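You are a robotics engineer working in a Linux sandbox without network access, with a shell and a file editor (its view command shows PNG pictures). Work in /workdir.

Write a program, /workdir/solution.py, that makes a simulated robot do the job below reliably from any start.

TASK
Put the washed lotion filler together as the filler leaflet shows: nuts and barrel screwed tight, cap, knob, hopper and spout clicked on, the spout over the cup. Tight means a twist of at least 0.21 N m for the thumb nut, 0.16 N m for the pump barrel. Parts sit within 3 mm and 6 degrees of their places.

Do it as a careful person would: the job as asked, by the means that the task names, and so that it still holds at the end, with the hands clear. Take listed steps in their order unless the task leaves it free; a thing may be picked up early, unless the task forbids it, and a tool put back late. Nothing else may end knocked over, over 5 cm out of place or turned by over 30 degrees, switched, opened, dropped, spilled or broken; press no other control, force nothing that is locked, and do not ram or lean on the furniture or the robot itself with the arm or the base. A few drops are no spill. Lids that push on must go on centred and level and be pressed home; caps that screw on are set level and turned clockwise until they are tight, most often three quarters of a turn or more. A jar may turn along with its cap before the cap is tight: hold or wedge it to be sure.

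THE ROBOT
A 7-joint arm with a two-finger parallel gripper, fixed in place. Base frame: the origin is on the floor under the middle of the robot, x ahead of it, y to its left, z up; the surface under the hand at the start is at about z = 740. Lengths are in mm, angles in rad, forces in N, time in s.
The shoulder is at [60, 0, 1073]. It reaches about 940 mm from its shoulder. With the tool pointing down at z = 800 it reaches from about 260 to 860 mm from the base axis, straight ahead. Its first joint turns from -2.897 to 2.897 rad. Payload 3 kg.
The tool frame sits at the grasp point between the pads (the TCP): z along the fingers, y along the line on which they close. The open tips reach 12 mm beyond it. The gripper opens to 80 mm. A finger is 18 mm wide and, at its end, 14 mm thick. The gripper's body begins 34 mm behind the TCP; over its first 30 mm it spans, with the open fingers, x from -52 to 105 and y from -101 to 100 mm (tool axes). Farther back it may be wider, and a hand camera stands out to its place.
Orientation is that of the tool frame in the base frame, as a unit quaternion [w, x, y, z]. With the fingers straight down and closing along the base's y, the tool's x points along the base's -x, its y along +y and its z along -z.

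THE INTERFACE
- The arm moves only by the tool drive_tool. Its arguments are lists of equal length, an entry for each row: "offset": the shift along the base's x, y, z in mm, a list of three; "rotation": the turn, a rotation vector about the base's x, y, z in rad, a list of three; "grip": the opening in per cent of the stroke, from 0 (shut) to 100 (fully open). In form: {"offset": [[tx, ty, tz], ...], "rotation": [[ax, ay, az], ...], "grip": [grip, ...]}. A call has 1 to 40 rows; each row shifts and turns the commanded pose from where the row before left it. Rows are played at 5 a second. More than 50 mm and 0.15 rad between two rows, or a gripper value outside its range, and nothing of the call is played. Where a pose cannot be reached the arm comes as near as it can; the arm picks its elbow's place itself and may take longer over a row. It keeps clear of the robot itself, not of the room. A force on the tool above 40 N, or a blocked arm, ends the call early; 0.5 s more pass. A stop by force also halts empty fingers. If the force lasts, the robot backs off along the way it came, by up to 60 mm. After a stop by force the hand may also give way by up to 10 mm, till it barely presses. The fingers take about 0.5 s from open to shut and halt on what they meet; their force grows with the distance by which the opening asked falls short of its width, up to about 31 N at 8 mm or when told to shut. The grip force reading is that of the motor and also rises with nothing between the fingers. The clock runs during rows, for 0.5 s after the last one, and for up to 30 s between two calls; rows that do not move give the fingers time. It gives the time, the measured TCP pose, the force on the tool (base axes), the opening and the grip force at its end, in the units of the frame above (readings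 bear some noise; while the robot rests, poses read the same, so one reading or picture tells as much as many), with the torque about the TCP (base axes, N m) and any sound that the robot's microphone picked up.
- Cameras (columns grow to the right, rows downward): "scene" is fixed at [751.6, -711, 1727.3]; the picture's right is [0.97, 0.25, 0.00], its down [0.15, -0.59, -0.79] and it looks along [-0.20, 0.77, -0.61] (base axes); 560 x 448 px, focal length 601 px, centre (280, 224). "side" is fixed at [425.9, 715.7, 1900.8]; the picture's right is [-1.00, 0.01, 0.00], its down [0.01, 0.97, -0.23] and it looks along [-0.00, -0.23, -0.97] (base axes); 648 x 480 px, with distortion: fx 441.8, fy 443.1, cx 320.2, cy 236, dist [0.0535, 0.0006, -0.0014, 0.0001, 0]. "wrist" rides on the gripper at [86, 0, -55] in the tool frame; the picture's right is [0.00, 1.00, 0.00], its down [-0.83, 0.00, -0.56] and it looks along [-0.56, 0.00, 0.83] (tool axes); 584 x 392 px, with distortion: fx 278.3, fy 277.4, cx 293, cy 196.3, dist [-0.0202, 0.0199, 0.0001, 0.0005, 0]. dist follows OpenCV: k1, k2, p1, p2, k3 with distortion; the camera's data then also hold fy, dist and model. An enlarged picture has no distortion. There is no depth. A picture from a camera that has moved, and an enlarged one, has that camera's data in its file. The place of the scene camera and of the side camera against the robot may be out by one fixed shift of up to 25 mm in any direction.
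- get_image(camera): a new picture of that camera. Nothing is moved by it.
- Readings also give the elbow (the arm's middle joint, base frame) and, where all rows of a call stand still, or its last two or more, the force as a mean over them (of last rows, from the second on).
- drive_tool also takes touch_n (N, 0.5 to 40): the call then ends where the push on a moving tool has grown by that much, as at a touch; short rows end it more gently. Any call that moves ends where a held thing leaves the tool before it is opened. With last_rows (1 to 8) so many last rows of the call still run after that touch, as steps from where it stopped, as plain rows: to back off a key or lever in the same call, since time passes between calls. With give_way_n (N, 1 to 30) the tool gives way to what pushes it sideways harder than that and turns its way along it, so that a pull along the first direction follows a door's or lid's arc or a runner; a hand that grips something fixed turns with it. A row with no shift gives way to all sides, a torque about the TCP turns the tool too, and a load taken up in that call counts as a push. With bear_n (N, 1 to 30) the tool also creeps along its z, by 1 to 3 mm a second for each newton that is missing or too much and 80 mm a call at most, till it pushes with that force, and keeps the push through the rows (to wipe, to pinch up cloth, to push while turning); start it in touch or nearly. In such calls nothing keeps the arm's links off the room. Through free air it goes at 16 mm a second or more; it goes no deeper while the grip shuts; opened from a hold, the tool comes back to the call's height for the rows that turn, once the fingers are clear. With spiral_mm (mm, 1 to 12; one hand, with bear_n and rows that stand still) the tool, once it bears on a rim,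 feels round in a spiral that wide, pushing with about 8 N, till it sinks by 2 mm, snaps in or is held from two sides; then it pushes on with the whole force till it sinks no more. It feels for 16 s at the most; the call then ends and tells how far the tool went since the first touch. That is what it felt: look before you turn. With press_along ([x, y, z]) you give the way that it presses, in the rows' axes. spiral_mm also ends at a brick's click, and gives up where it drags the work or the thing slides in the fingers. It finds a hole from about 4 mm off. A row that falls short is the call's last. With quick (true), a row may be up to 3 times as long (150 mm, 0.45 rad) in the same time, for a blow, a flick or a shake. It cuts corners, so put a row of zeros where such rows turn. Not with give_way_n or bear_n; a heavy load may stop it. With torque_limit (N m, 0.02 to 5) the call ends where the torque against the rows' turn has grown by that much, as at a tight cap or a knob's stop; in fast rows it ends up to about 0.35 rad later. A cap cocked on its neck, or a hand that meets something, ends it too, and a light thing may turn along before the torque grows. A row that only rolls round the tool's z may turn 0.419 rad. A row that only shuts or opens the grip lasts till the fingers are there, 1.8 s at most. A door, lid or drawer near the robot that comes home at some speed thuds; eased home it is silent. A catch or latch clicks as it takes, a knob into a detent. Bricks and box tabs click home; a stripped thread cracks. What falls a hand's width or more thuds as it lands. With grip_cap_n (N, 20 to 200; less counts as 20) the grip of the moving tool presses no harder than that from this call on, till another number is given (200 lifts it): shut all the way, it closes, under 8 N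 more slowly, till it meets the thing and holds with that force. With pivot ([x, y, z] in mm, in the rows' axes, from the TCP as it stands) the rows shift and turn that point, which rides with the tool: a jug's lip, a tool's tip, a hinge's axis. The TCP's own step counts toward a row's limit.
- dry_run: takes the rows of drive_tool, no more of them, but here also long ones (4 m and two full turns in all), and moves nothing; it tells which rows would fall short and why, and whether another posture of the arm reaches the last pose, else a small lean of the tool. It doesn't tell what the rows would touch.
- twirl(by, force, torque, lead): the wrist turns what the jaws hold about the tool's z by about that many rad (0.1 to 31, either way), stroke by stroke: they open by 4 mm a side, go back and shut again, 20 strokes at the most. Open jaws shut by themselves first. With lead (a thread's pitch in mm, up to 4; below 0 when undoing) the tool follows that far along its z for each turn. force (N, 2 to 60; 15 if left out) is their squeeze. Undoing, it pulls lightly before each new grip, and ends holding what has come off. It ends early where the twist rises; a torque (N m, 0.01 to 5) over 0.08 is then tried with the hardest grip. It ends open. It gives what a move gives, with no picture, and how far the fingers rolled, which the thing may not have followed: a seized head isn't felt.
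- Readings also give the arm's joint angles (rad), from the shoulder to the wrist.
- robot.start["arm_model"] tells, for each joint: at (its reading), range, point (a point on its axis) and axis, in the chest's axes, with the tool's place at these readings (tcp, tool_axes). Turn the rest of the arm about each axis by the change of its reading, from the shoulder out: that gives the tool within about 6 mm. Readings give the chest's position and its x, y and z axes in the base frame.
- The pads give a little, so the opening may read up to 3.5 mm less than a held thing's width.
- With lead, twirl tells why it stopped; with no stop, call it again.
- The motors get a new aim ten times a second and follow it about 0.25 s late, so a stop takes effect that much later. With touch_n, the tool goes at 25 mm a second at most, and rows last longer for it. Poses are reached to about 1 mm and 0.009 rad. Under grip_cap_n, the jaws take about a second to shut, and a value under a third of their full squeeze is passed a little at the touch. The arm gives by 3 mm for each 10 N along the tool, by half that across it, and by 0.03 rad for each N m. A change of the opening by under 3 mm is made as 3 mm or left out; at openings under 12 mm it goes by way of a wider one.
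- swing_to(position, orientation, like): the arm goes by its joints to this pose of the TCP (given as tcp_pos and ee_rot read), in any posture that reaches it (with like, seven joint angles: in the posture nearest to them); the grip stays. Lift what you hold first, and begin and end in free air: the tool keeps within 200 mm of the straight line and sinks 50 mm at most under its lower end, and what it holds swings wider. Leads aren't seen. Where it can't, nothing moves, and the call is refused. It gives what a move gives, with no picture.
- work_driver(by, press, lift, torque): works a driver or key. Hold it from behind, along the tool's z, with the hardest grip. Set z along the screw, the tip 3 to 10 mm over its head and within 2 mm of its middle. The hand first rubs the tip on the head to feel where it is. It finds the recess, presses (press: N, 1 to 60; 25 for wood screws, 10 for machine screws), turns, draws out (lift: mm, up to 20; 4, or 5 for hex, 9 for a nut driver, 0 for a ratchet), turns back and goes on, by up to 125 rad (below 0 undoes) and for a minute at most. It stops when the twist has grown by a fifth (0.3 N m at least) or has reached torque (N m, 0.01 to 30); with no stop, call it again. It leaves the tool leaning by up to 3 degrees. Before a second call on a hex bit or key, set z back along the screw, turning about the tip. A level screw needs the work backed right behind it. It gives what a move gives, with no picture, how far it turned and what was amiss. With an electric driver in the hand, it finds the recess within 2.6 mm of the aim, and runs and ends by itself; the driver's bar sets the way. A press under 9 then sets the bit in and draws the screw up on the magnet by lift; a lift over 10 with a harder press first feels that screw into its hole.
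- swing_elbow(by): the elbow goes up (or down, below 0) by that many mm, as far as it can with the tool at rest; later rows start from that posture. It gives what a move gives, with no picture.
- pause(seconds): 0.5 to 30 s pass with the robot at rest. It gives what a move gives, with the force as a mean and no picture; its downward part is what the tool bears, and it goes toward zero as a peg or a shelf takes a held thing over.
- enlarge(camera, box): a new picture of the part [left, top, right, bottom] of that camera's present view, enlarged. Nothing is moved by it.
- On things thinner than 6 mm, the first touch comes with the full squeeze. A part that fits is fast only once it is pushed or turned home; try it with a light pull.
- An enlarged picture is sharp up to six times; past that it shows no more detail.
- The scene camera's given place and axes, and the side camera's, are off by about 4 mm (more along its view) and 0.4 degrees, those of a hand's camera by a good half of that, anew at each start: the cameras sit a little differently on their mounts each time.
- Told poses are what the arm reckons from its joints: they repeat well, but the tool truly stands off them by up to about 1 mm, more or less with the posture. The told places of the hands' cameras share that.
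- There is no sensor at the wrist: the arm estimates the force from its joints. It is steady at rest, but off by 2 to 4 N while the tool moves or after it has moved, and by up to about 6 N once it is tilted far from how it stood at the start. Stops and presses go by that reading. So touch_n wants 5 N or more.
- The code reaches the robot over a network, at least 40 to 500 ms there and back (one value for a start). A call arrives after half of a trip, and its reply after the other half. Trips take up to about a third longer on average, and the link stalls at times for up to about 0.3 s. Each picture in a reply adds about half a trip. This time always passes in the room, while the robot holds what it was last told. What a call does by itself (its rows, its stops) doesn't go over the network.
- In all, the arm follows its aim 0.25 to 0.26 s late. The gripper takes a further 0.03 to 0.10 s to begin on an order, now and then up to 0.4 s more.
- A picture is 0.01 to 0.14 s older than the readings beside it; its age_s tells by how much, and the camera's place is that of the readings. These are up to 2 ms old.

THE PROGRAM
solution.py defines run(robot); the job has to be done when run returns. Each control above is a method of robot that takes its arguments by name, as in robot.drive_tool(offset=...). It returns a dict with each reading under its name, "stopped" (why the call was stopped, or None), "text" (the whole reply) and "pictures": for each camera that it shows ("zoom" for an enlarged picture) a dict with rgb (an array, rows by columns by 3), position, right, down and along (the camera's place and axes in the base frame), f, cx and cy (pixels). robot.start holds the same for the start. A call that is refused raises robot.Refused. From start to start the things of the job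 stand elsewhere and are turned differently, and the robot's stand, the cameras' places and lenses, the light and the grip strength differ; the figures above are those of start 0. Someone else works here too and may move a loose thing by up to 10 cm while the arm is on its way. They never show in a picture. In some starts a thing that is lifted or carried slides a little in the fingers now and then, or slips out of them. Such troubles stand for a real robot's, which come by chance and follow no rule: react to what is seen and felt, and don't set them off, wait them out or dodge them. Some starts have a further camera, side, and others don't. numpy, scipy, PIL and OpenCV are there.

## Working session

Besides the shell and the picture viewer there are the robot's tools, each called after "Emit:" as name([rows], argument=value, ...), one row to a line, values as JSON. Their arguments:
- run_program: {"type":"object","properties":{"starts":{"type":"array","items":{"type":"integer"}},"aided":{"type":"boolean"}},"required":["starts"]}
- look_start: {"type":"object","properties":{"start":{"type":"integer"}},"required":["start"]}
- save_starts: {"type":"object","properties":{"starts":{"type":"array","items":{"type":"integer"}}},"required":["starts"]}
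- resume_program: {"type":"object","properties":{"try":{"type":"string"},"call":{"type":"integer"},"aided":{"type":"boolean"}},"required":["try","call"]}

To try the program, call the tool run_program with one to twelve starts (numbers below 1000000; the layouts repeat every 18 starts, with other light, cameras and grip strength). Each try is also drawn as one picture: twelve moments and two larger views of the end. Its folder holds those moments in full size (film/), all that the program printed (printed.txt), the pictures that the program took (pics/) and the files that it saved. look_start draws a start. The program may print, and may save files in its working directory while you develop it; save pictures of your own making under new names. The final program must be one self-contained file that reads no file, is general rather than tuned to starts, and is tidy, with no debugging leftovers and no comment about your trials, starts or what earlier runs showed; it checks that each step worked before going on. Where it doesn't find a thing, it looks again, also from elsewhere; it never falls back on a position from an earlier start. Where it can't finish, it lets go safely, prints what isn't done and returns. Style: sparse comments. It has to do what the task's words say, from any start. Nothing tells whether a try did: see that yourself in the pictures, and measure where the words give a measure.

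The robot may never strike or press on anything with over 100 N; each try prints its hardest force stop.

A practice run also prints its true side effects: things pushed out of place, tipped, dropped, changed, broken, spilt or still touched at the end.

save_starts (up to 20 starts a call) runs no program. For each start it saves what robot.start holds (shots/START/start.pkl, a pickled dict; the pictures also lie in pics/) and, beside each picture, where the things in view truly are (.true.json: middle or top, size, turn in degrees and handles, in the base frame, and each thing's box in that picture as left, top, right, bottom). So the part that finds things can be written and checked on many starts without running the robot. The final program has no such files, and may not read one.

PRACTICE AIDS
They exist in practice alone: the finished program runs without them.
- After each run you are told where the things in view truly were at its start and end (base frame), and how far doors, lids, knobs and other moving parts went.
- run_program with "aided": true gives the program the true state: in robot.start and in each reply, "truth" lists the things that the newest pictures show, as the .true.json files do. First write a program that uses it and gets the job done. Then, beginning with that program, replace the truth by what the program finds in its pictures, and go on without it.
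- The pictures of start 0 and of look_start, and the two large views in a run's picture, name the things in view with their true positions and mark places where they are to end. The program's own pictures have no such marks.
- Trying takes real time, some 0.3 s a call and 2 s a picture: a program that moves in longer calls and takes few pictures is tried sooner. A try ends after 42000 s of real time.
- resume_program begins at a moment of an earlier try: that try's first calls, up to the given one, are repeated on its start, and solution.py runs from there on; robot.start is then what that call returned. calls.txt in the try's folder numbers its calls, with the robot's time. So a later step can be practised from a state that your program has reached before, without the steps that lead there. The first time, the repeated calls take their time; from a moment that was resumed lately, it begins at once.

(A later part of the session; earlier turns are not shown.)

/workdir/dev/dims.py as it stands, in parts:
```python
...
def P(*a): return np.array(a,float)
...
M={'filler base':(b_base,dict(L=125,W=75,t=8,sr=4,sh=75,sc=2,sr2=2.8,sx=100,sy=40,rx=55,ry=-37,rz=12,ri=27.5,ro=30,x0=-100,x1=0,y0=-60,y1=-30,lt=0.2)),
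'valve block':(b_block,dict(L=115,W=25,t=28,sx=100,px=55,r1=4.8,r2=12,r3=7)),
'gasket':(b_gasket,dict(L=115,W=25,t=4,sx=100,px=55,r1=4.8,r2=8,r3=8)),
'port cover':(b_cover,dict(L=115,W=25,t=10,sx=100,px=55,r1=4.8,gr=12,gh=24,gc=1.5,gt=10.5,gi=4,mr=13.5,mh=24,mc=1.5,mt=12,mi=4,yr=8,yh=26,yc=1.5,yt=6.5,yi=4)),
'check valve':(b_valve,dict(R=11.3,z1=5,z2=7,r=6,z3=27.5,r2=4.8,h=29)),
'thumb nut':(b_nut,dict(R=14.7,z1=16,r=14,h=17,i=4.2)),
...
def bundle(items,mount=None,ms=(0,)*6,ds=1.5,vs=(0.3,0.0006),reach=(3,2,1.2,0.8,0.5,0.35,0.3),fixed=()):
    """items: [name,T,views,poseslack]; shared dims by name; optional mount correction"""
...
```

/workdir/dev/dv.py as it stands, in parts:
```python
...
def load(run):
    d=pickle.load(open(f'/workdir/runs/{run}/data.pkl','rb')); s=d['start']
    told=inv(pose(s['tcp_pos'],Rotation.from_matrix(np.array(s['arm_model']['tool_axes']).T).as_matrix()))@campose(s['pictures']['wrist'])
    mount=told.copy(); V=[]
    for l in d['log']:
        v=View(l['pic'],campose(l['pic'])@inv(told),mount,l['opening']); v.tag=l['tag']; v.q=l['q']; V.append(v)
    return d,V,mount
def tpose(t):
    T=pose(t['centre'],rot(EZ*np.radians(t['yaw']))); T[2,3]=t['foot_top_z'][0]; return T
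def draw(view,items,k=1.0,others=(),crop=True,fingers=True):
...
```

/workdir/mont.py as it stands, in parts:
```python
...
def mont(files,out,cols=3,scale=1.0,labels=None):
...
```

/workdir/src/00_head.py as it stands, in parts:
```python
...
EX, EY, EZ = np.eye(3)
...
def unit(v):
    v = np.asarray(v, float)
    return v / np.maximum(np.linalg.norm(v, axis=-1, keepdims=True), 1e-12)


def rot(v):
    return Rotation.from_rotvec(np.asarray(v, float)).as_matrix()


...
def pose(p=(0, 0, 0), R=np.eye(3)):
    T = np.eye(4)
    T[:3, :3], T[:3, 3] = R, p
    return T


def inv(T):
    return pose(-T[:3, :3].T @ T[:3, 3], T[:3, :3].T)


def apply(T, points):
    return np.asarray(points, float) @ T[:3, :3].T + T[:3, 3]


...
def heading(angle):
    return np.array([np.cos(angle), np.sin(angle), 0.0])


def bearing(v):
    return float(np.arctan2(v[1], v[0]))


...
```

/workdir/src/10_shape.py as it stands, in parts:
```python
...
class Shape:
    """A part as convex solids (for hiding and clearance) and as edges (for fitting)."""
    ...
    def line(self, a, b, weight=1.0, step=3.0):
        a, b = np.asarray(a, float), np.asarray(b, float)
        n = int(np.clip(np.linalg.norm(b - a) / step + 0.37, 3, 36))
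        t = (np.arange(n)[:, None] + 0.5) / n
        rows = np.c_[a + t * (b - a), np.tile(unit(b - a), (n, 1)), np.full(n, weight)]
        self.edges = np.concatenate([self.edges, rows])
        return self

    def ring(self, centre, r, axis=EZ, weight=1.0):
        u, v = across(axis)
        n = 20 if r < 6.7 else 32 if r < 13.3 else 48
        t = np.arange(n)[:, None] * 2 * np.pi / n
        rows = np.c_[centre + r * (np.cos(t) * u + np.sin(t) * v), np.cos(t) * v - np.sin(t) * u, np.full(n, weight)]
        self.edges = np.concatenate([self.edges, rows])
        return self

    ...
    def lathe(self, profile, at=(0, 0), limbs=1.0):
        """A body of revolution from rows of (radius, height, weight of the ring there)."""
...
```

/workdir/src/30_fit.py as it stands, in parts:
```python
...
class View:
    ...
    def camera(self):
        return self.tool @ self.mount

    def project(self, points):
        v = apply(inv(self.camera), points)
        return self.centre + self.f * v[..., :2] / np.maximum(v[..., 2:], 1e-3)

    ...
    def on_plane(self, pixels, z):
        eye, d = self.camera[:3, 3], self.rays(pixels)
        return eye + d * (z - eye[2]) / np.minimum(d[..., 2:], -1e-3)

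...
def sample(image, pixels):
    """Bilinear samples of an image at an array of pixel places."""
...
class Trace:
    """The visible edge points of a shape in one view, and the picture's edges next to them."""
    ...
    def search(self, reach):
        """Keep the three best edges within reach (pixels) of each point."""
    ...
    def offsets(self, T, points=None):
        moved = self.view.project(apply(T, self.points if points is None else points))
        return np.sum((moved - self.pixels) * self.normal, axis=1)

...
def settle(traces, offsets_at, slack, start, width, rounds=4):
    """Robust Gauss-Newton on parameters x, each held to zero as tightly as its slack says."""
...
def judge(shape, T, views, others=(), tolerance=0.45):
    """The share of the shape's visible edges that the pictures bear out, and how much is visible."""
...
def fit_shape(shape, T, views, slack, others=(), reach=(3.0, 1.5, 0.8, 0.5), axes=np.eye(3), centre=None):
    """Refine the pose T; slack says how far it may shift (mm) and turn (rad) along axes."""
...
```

View /tmp/a.png

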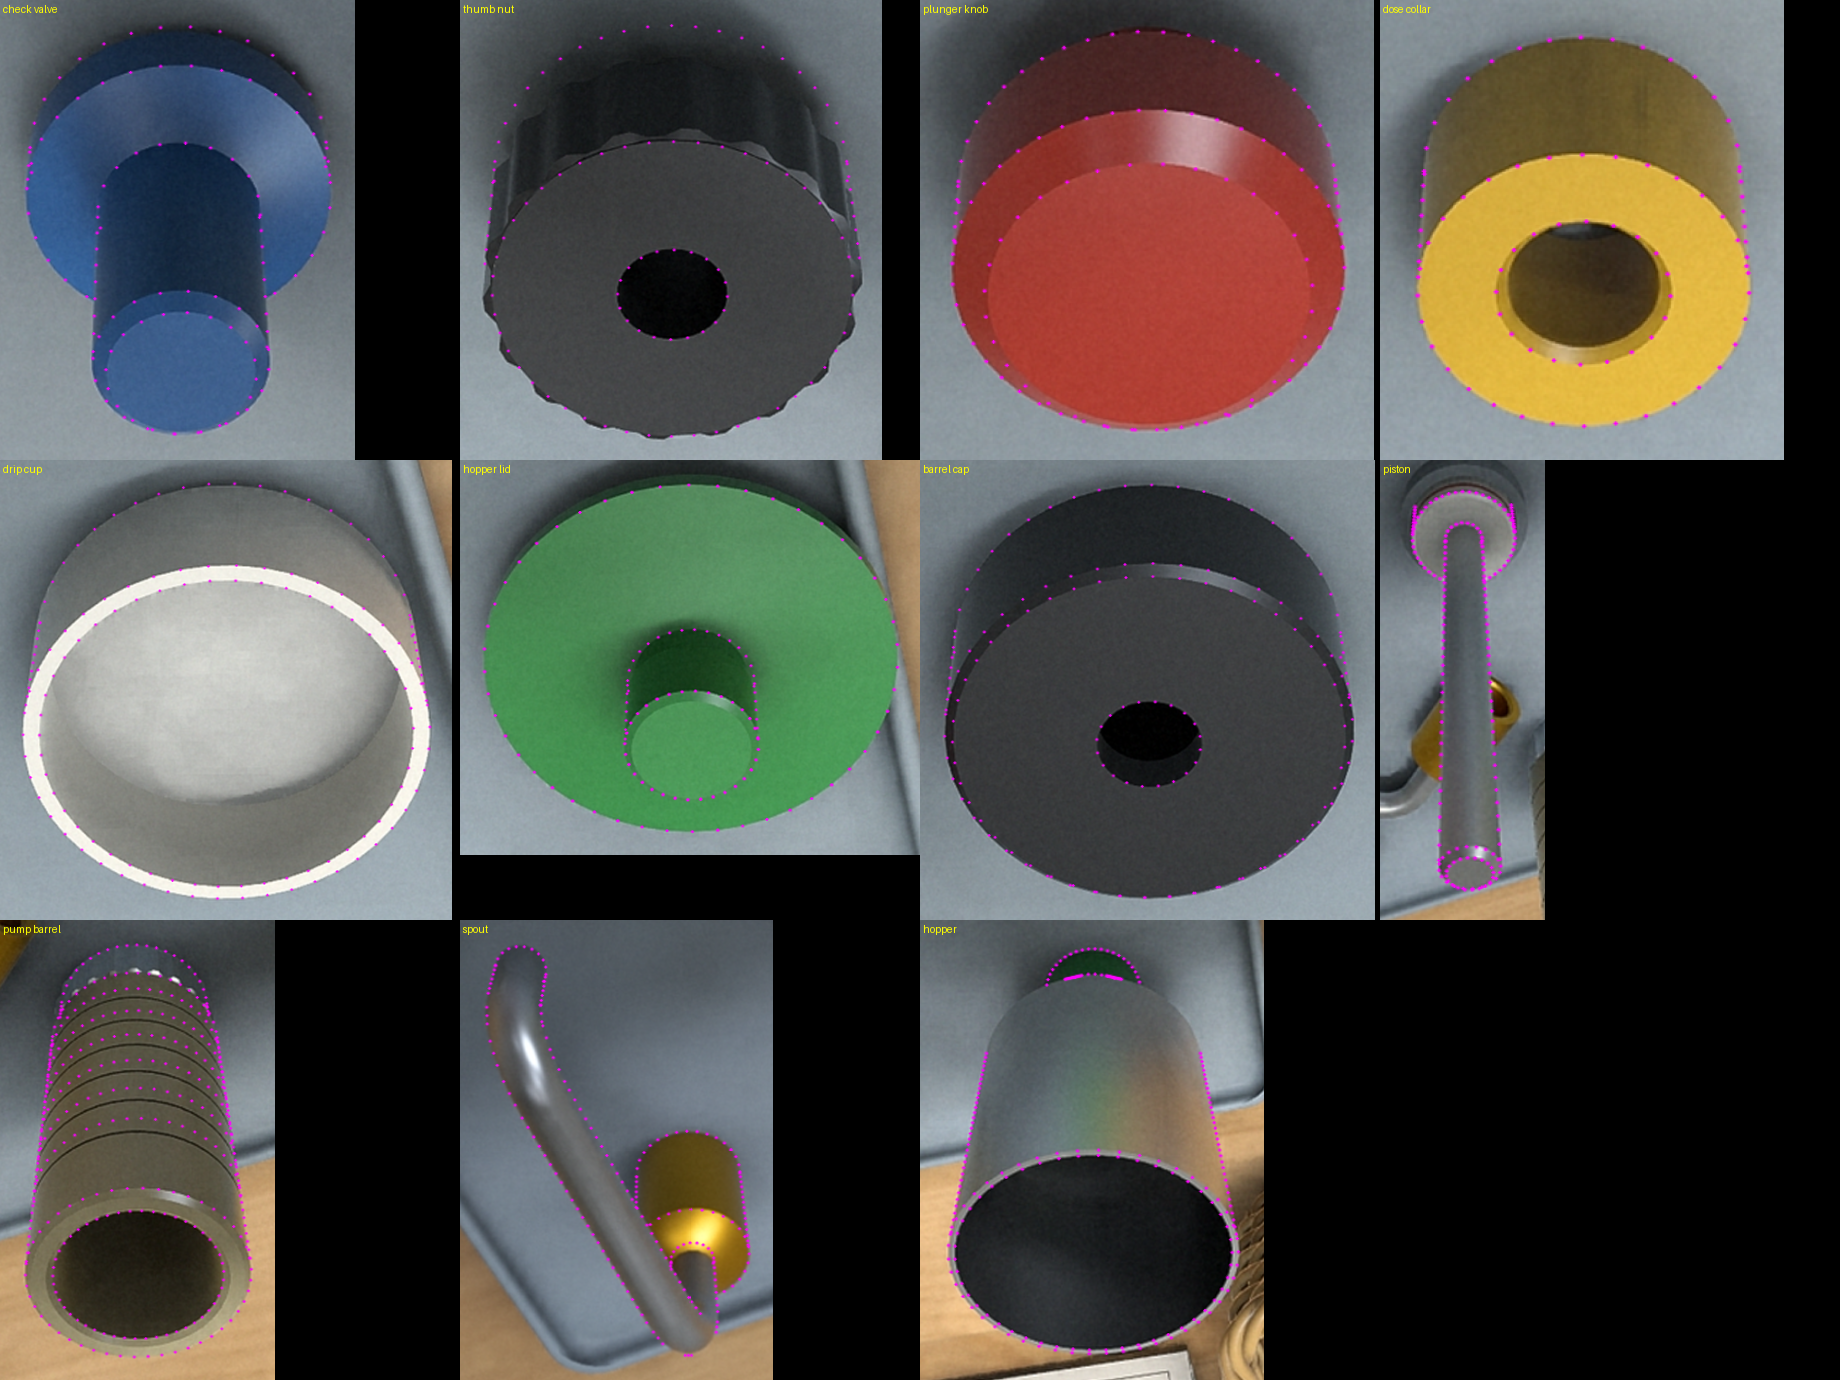

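```bash
cd /workdir; cat > /tmp/t.py <<'E'
exec(open('/workdir/dev/dims.py').read())
MT=pickle.load(open('/workdir/dev/mounts.pkl','rb'))
D={}
for run in MT:
    d,V,m=load(run); m[:]=MT[run]; D[run]=(d,V)
def b_barrel(d):
    s=Shape().lathe([(d['R'],0,1),(d['R'],d['z1'],0),(d['r'],d['z1'],1),(d['r'],d['h']-d['c'],.5),(d['r']-d['c'],d['h'],.5),(d['i'],d['h'],.5)])
    s.ring(P(0,0,0),d['bi'])
    for k in range(6): s.ring(P(0,0,d['g0']+k*d['gs']),d['r'],weight=0.0001)
    return s
M['pump barrel']=(b_barrel,dict(R=18.5,z1=16,r=19,h=95,c=0.7,i=15.7,bi=15.5,g0=27,gs=10))
M['hopper'][1].update(r=15,z1=14,z2=42,R=29,h=110,i=27.8)
M['spout'][1].update(z1=30,z2=34,r2=5,b=12.5,H=63,Y=75,e=37,r=4.5)
ims=[];lab=[]
def lying(c,yaw,h,roll=0): 
    R=rot(EZ*yaw)@rot(EY*np.pi/2)@rot(EZ*roll); return pose(np.array(c)-R[:,2]*h,R)
for n in ('pump barrel','hopper','spout'):
    items=[]; S=M[n][0](M[n][1])
    for run,(d,V) in D.items():
        vs=[v for v in V if v.tag==n]; ts=[t for t in d['truth'] if t['name']==n]
        if n=='hopper':
            if run=='006_start12':
                c=vs[0].on_plane(np.array([225.,118]),774); C=[lying(c+[a,b,0],y,55) for y in np.radians(np.arange(0,360,8)) for a in(-6,0,6) for b in (-6,0,6)]
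            else:
                pis=[t for t in d['truth'] if t['name']=='piston'][0]; yw=np.radians(pis['yaw'])
                items.append([n,pose(np.array(pis['centre'])*[1,1,0]+heading(yw)*-94+heading(yw+np.pi/2)*100+[0,0,745]),vs,[3,3,0.1,0,0,0]]); continue
        elif ts[0]['tilt']<5:
            if n=='pump barrel': items.append([n,tpose(ts[0]),vs,ROUND])
            else: T=tpose(ts[0]); items.append([n,pose(apply(T,[0,33.5,0])*[1,1,0]+[0,0,745],T[:3,:3]),vs,[3,3,1,.05,.05,.05]])
            continue
        elif n=='pump barrel': C=[lying(ts[0]['centre'],y,47.5) for y in np.radians(np.arange(0,360,5))]
        else: C=[lying(np.array(ts[0]['centre']),y,34,r)@pose([0,33.5,0]) for y in np.radians(np.arange(0,360,5)) for r in (0,np.pi)]
        sc=[judge(S,T,vs,tolerance=2).score for T in C]
        F=[fit_shape(S,C[k],vs,[5,5,5,.1,.1,.1],reach=(6,4,2,1,.5)) for k in np.argsort(sc)[::-1][:6]]
        f=max(F,key=lambda f:f.score); print(n,run,f.score,ts[0]['yaw'] if ts else '',np.degrees(bearing(f.T[:3,2])),f.T[2,:])
        items.append([n,f.T,vs,[3,3,3,.05,.05,.05]])
    res,sh,Ts,_,dv=bundle(items,ds=3,vs=(0.1,0.0002),reach=(3,2,1.2,0.8,0.5,0.35,0.3))
    print(n,res[n],[float(round(judge(sh[n],T,i[2]).score,2)) for i,T in zip(items,Ts)],[T[2] for T in Ts])
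    for j,kk in {'pump barrel':((1,1),(2,1)),'hopper':((2,0),(2,1)),'spout':((0,0),(1,1))}[n]:
        im=draw(items[j][2][kk],[(sh[n],Ts[j])],2); k=600/max(im.shape); ims.append(cv2.resize(im,None,fx=k,fy=k,interpolation=cv2.INTER_AREA)); lab.append(n)
    if n=='pump barrel':
        v=items[1][2][1]; T=Ts[1]; e=apply(inv(T),v.camera[:3,3]); o=unit(e*[1,1,0]); z=np.arange(0,95,.25)
        g=sample(v.light,v.project(apply(T,o*19+z[:,None]*EZ)))[:,0]; print([float(z[i]) for i in range(4,len(z)-8) if g[i]==g[i-4:i+5].min() and g[i]<0.8*g[i+8]])
mont(ims,'/tmp/a.png',3,1,lab)
E
python3 /tmp/t.py
```

```text
pump barrel 006_start5 0.8287801648040648 -160.0 111.42360232652435 [ -1.    -0.    -0.   764.92]
pump barrel 006_start12 0.7389843217226422 -173.0 -83.09432996333418 [ -1.   -0.    0.  764.2]
pump barrel {'R': 18.74, 'z1': 15.88, 'r': 19.09, 'h': 94.19, 'c': 0.04, 'i': 14.39, 'bi': 15.17, 'g0': 27.03, 'gs': 10.1} [0.81, 0.85, 0.76] [array([  0.,   0.,   1., 745.]), array([ -1.  ,  -0.  ,   0.  , 764.63]), array([ -1.  ,  -0.  ,   0.  , 764.03])]
[14.75, 28.25, 38.25, 48.25, 58.25, 68.25, 78.5]
hopper 006_start12 0.719913095588907  -121.13246313363423 [ -1.     0.    -0.   773.67]
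hopper {'r': 16.0, 'z1': 16.0, 'z2': 41.99, 'R': 29.01, 'h': 110.14, 'i': 27.76} [0.92, 0.82, 0.9] [array([  0.,   0.,   1., 745.]), array([  0.  ,   0.  ,   1.  , 744.98]), array([ -1.  ,   0.  ,   0.  , 773.43])]
spout 006_start0 0.8237594346665318 82.0 -9.150447770839946 [ -1.     0.09  -0.02 757.39]
spout 006_start5 0.8148957252404021 -107.0 -16.61099151753063 [  1.    -0.08  -0.02 753.83]
spout {'R': 11.98, 'z1': 30.15, 'r2': 4.79, 'z2': 34.65, 'b': 12.57, 'H': 62.13, 'Y': 75.12, 'e': 36.04, 'r': 4.47} [0.89, 0.9, 0.92] [array([ -1.  ,   0.1 ,  -0.  , 757.04]), array([  1.  ,  -0.08,  -0.  , 753.34]), array([ -0.  ,   0.04,   1.  , 745.34])]
```

View /tmp/a.png

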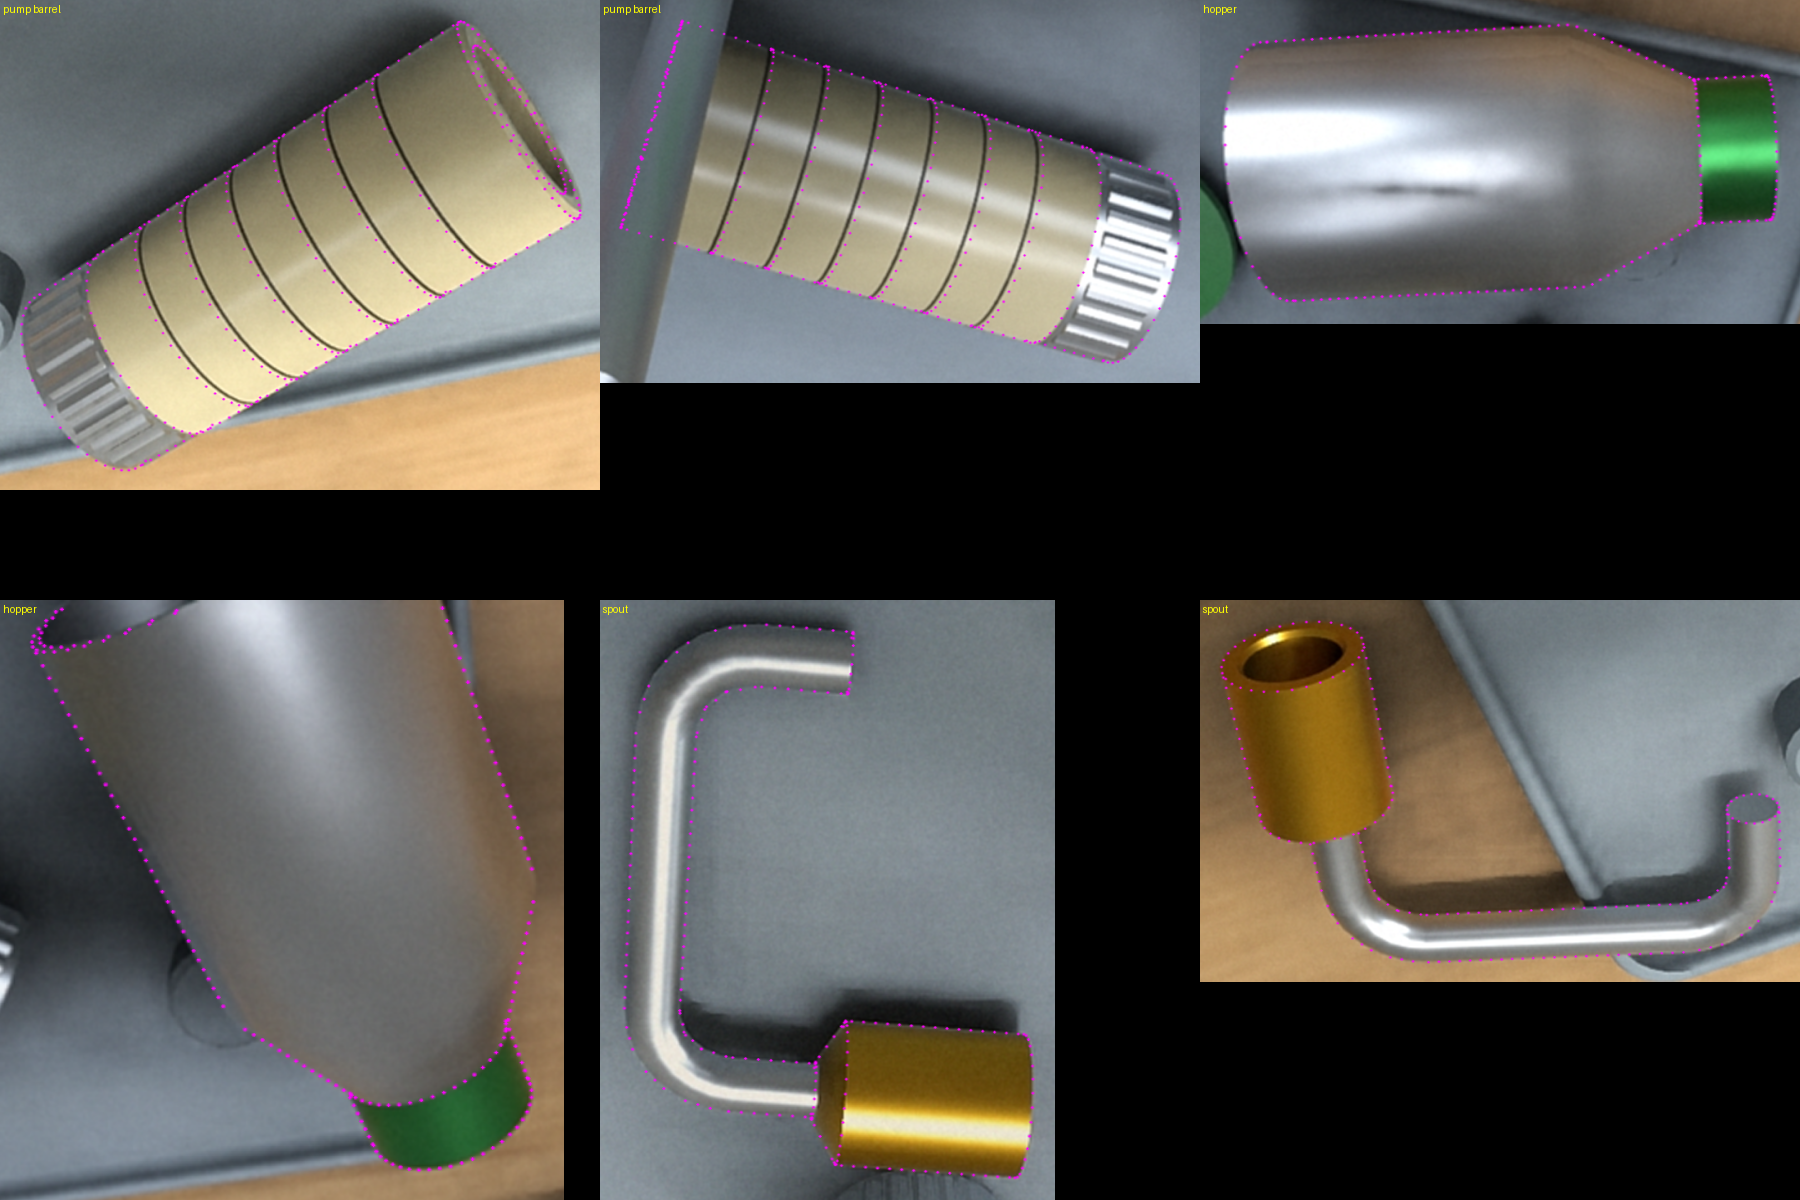

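```bash
cd /workdir; cat > /tmp/t.py <<'E'
exec(open('/workdir/dev/dims.py').read())
MT=pickle.load(open('/workdir/dev/mounts.pkl','rb'))
def pads(o,d):
    s=Shape()
    for k in (1,-1):
        y=lambda v:k*(o/2+v)
        s.line((d['xf'],y(d['ya']),d['z0']+1),(d['xf'],y(d['yb']),d['z1']-1),step=1)
        s.line((d['xf'],y(2),d['z1']),(d['xf'],y(11),d['z1']),step=1)
        s.line((d['xf'],y(2),d['z0']),(d['xf'],y(6),d['z0']),step=1,weight=.3)
        s.line((-d['xb'],y(2),d['z0']),(-d['xb'],y(6),d['z0']),step=1)
        s.line((d['xf']-1,y(d['yc']),d['z0']),(-d['xb']+1,y(d['yc']),d['z0']),step=1)
    return s
d0=dict(xf=8.7,xb=8.7,z0=-6.5,z1=12,ya=8,yb=7.5,yc=7)
ims=[]
for run in MT:
    d,V,m=load(run); m[:]=MT[run]; vs=[v for v in V if v.tag=='fingers']
    keys=list(d0); x=np.zeros(len(keys)+3)
    def pts(x,v): return pads(v.opening,{k:d0[k]+x[3+i] for i,k in enumerate(keys)})
    for r in (2,1,.5,.3,.2):
        tr=[Trace(v,pts(x,v),v.tool@pose(x[:3]),fingers=False) for v in vs]
        for t in tr: t.search(max(1.3*r*t.scale,2.5))
        x=settle(tr,lambda x:[t.offsets(t.view.tool@pose(x[:3]),pts(x,t.view).edges[t.index,:3]) for t in tr],[2,2,2]+[0,0,2,0,2,2,2],x,.6*r)
    print(run,[v.opening for v in vs],x[:3],{k:round(float(d0[k]+x[3+i]),2) for i,k in enumerate(keys)})
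    if len(ims)<6: ims+=[draw(v,[(pts(x,v),v.tool@pose(x[:3]))],1,fingers=False,crop=False) for v in vs]
mont(ims,'/tmp/a.png',3)
E
python3 /tmp/t.py
```

```text
006_start0 [80.0, 40.1, 0.0] [ 3.68 -0.24 -5.2 ] {'xf': 8.7, 'xb': 8.7, 'z0': -2.62, 'z1': 12.0, 'ya': 8.1, 'yb': 8.12, 'yc': 6.81}
006_start5 [79.9, 40.0, 0.0] [ 2.73 -0.82 -2.64] {'xf': 8.7, 'xb': 8.7, 'z0': -5.72, 'z1': 12.0, 'ya': 8.01, 'yb': 8.06, 'yc': 6.76}
006_start12 [80.0, 40.0, 0.0] [ 2.75  0.92 -4.6 ] {'xf': 8.7, 'xb': 8.7, 'z0': -3.18, 'z1': 12.0, 'ya': 8.15, 'yb': 8.17, 'yc': 6.77}
```

View /tmp/a.png

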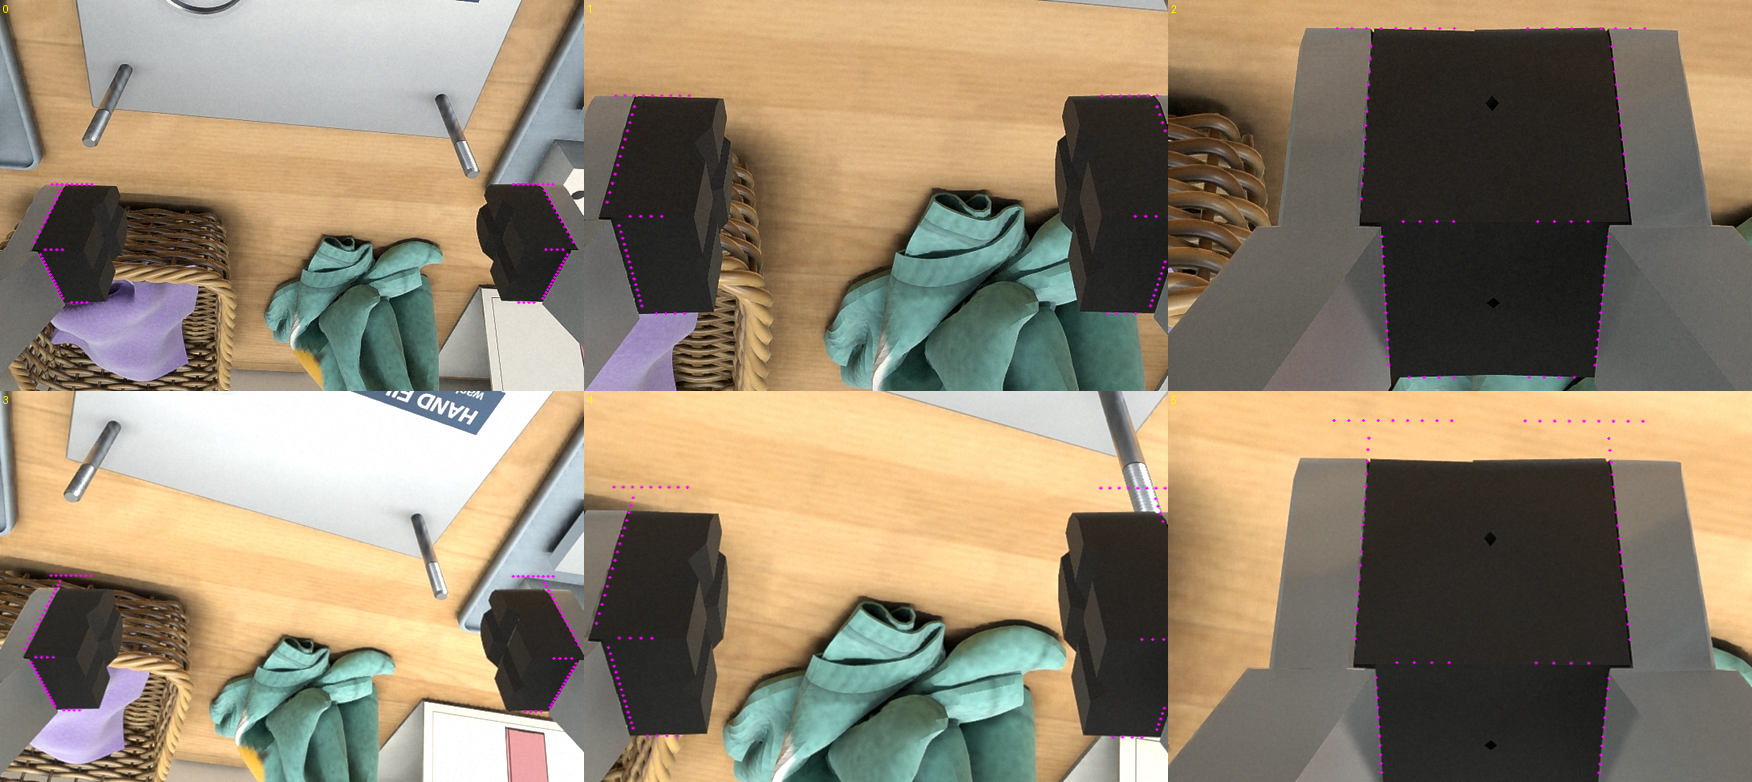

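```bash
cd /workdir; sed -i "s/d0=dict(xf=8.7,xb=8.7,z0=-6.5,z1=12,ya=8,yb=7.5,yc=7)/d0=dict(xf=8.7,xb=8.7,z0=-8.5,z1=8.5,ya=8,yb=8,yc=6.8)/; s/\[2,2,2\]+\[0,0,2,0,2,2,2\]/[2,2,2]+[0,2,2,0,2,2,2]/; s/for r in (2,1,.5,.3,.2)/for r in (3,2,2,1,.5,.3,.2)/" /tmp/t.py; python3 /tmp/t.py
```

```text
006_start0 [80.0, 40.1, 0.0] [ 3.3  -0.23 -1.39] {'xf': 8.7, 'xb': 7.58, 'z0': -6.76, 'z1': 8.5, 'ya': 8.14, 'yb': 8.17, 'yc': 6.75}
006_start5 [79.9, 40.0, 0.0] [ 2.09 -0.79 -1.84] {'xf': 8.7, 'xb': 7.55, 'z0': -6.72, 'z1': 8.5, 'ya': 8.08, 'yb': 8.12, 'yc': 6.72}
006_start12 [80.0, 40.0, 0.0] [ 2.73  0.91 -1.11] {'xf': 8.7, 'xb': 9.06, 'z0': -7.97, 'z1': 8.5, 'ya': 8.18, 'yb': 8.16, 'yc': 6.58}
```

```bash
cd /workdir; sed -i "s/vs=\[v for v in V if v.tag=='fingers'\]/vs=[v for v in V if v.tag=='fingers'][:2]/; s/d0=dict(xf=8.7,xb=8.7,z0=-8.5,z1=8.5,ya=8,yb=8,yc=6.8)/d0=dict(xf=8.7,xb=8.7,z0=-7,z1=9,ya=9,yb=9,yc=7.8)/" /tmp/t.py; python3 /tmp/t.py
```

```text
006_start0 [80.0, 40.1] [ 1.63 -0.12 -0.47] {'xf': 8.7, 'xb': 8.39, 'z0': -6.33, 'z1': 9.0, 'ya': 9.36, 'yb': 9.36, 'yc': 8.05}
006_start5 [79.9, 40.0] [ 0.09 -0.68 -0.7 ] {'xf': 8.7, 'xb': 8.22, 'z0': -6.47, 'z1': 9.0, 'ya': 9.46, 'yb': 9.47, 'yc': 8.12}
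006_start12 [80.0, 40.0] [ 0.8   0.91 -0.03] {'xf': 8.7, 'xb': 8.27, 'z0': -6.46, 'z1': 9.0, 'ya': 9.43, 'yb': 9.43, 'yc': 8.04}
```

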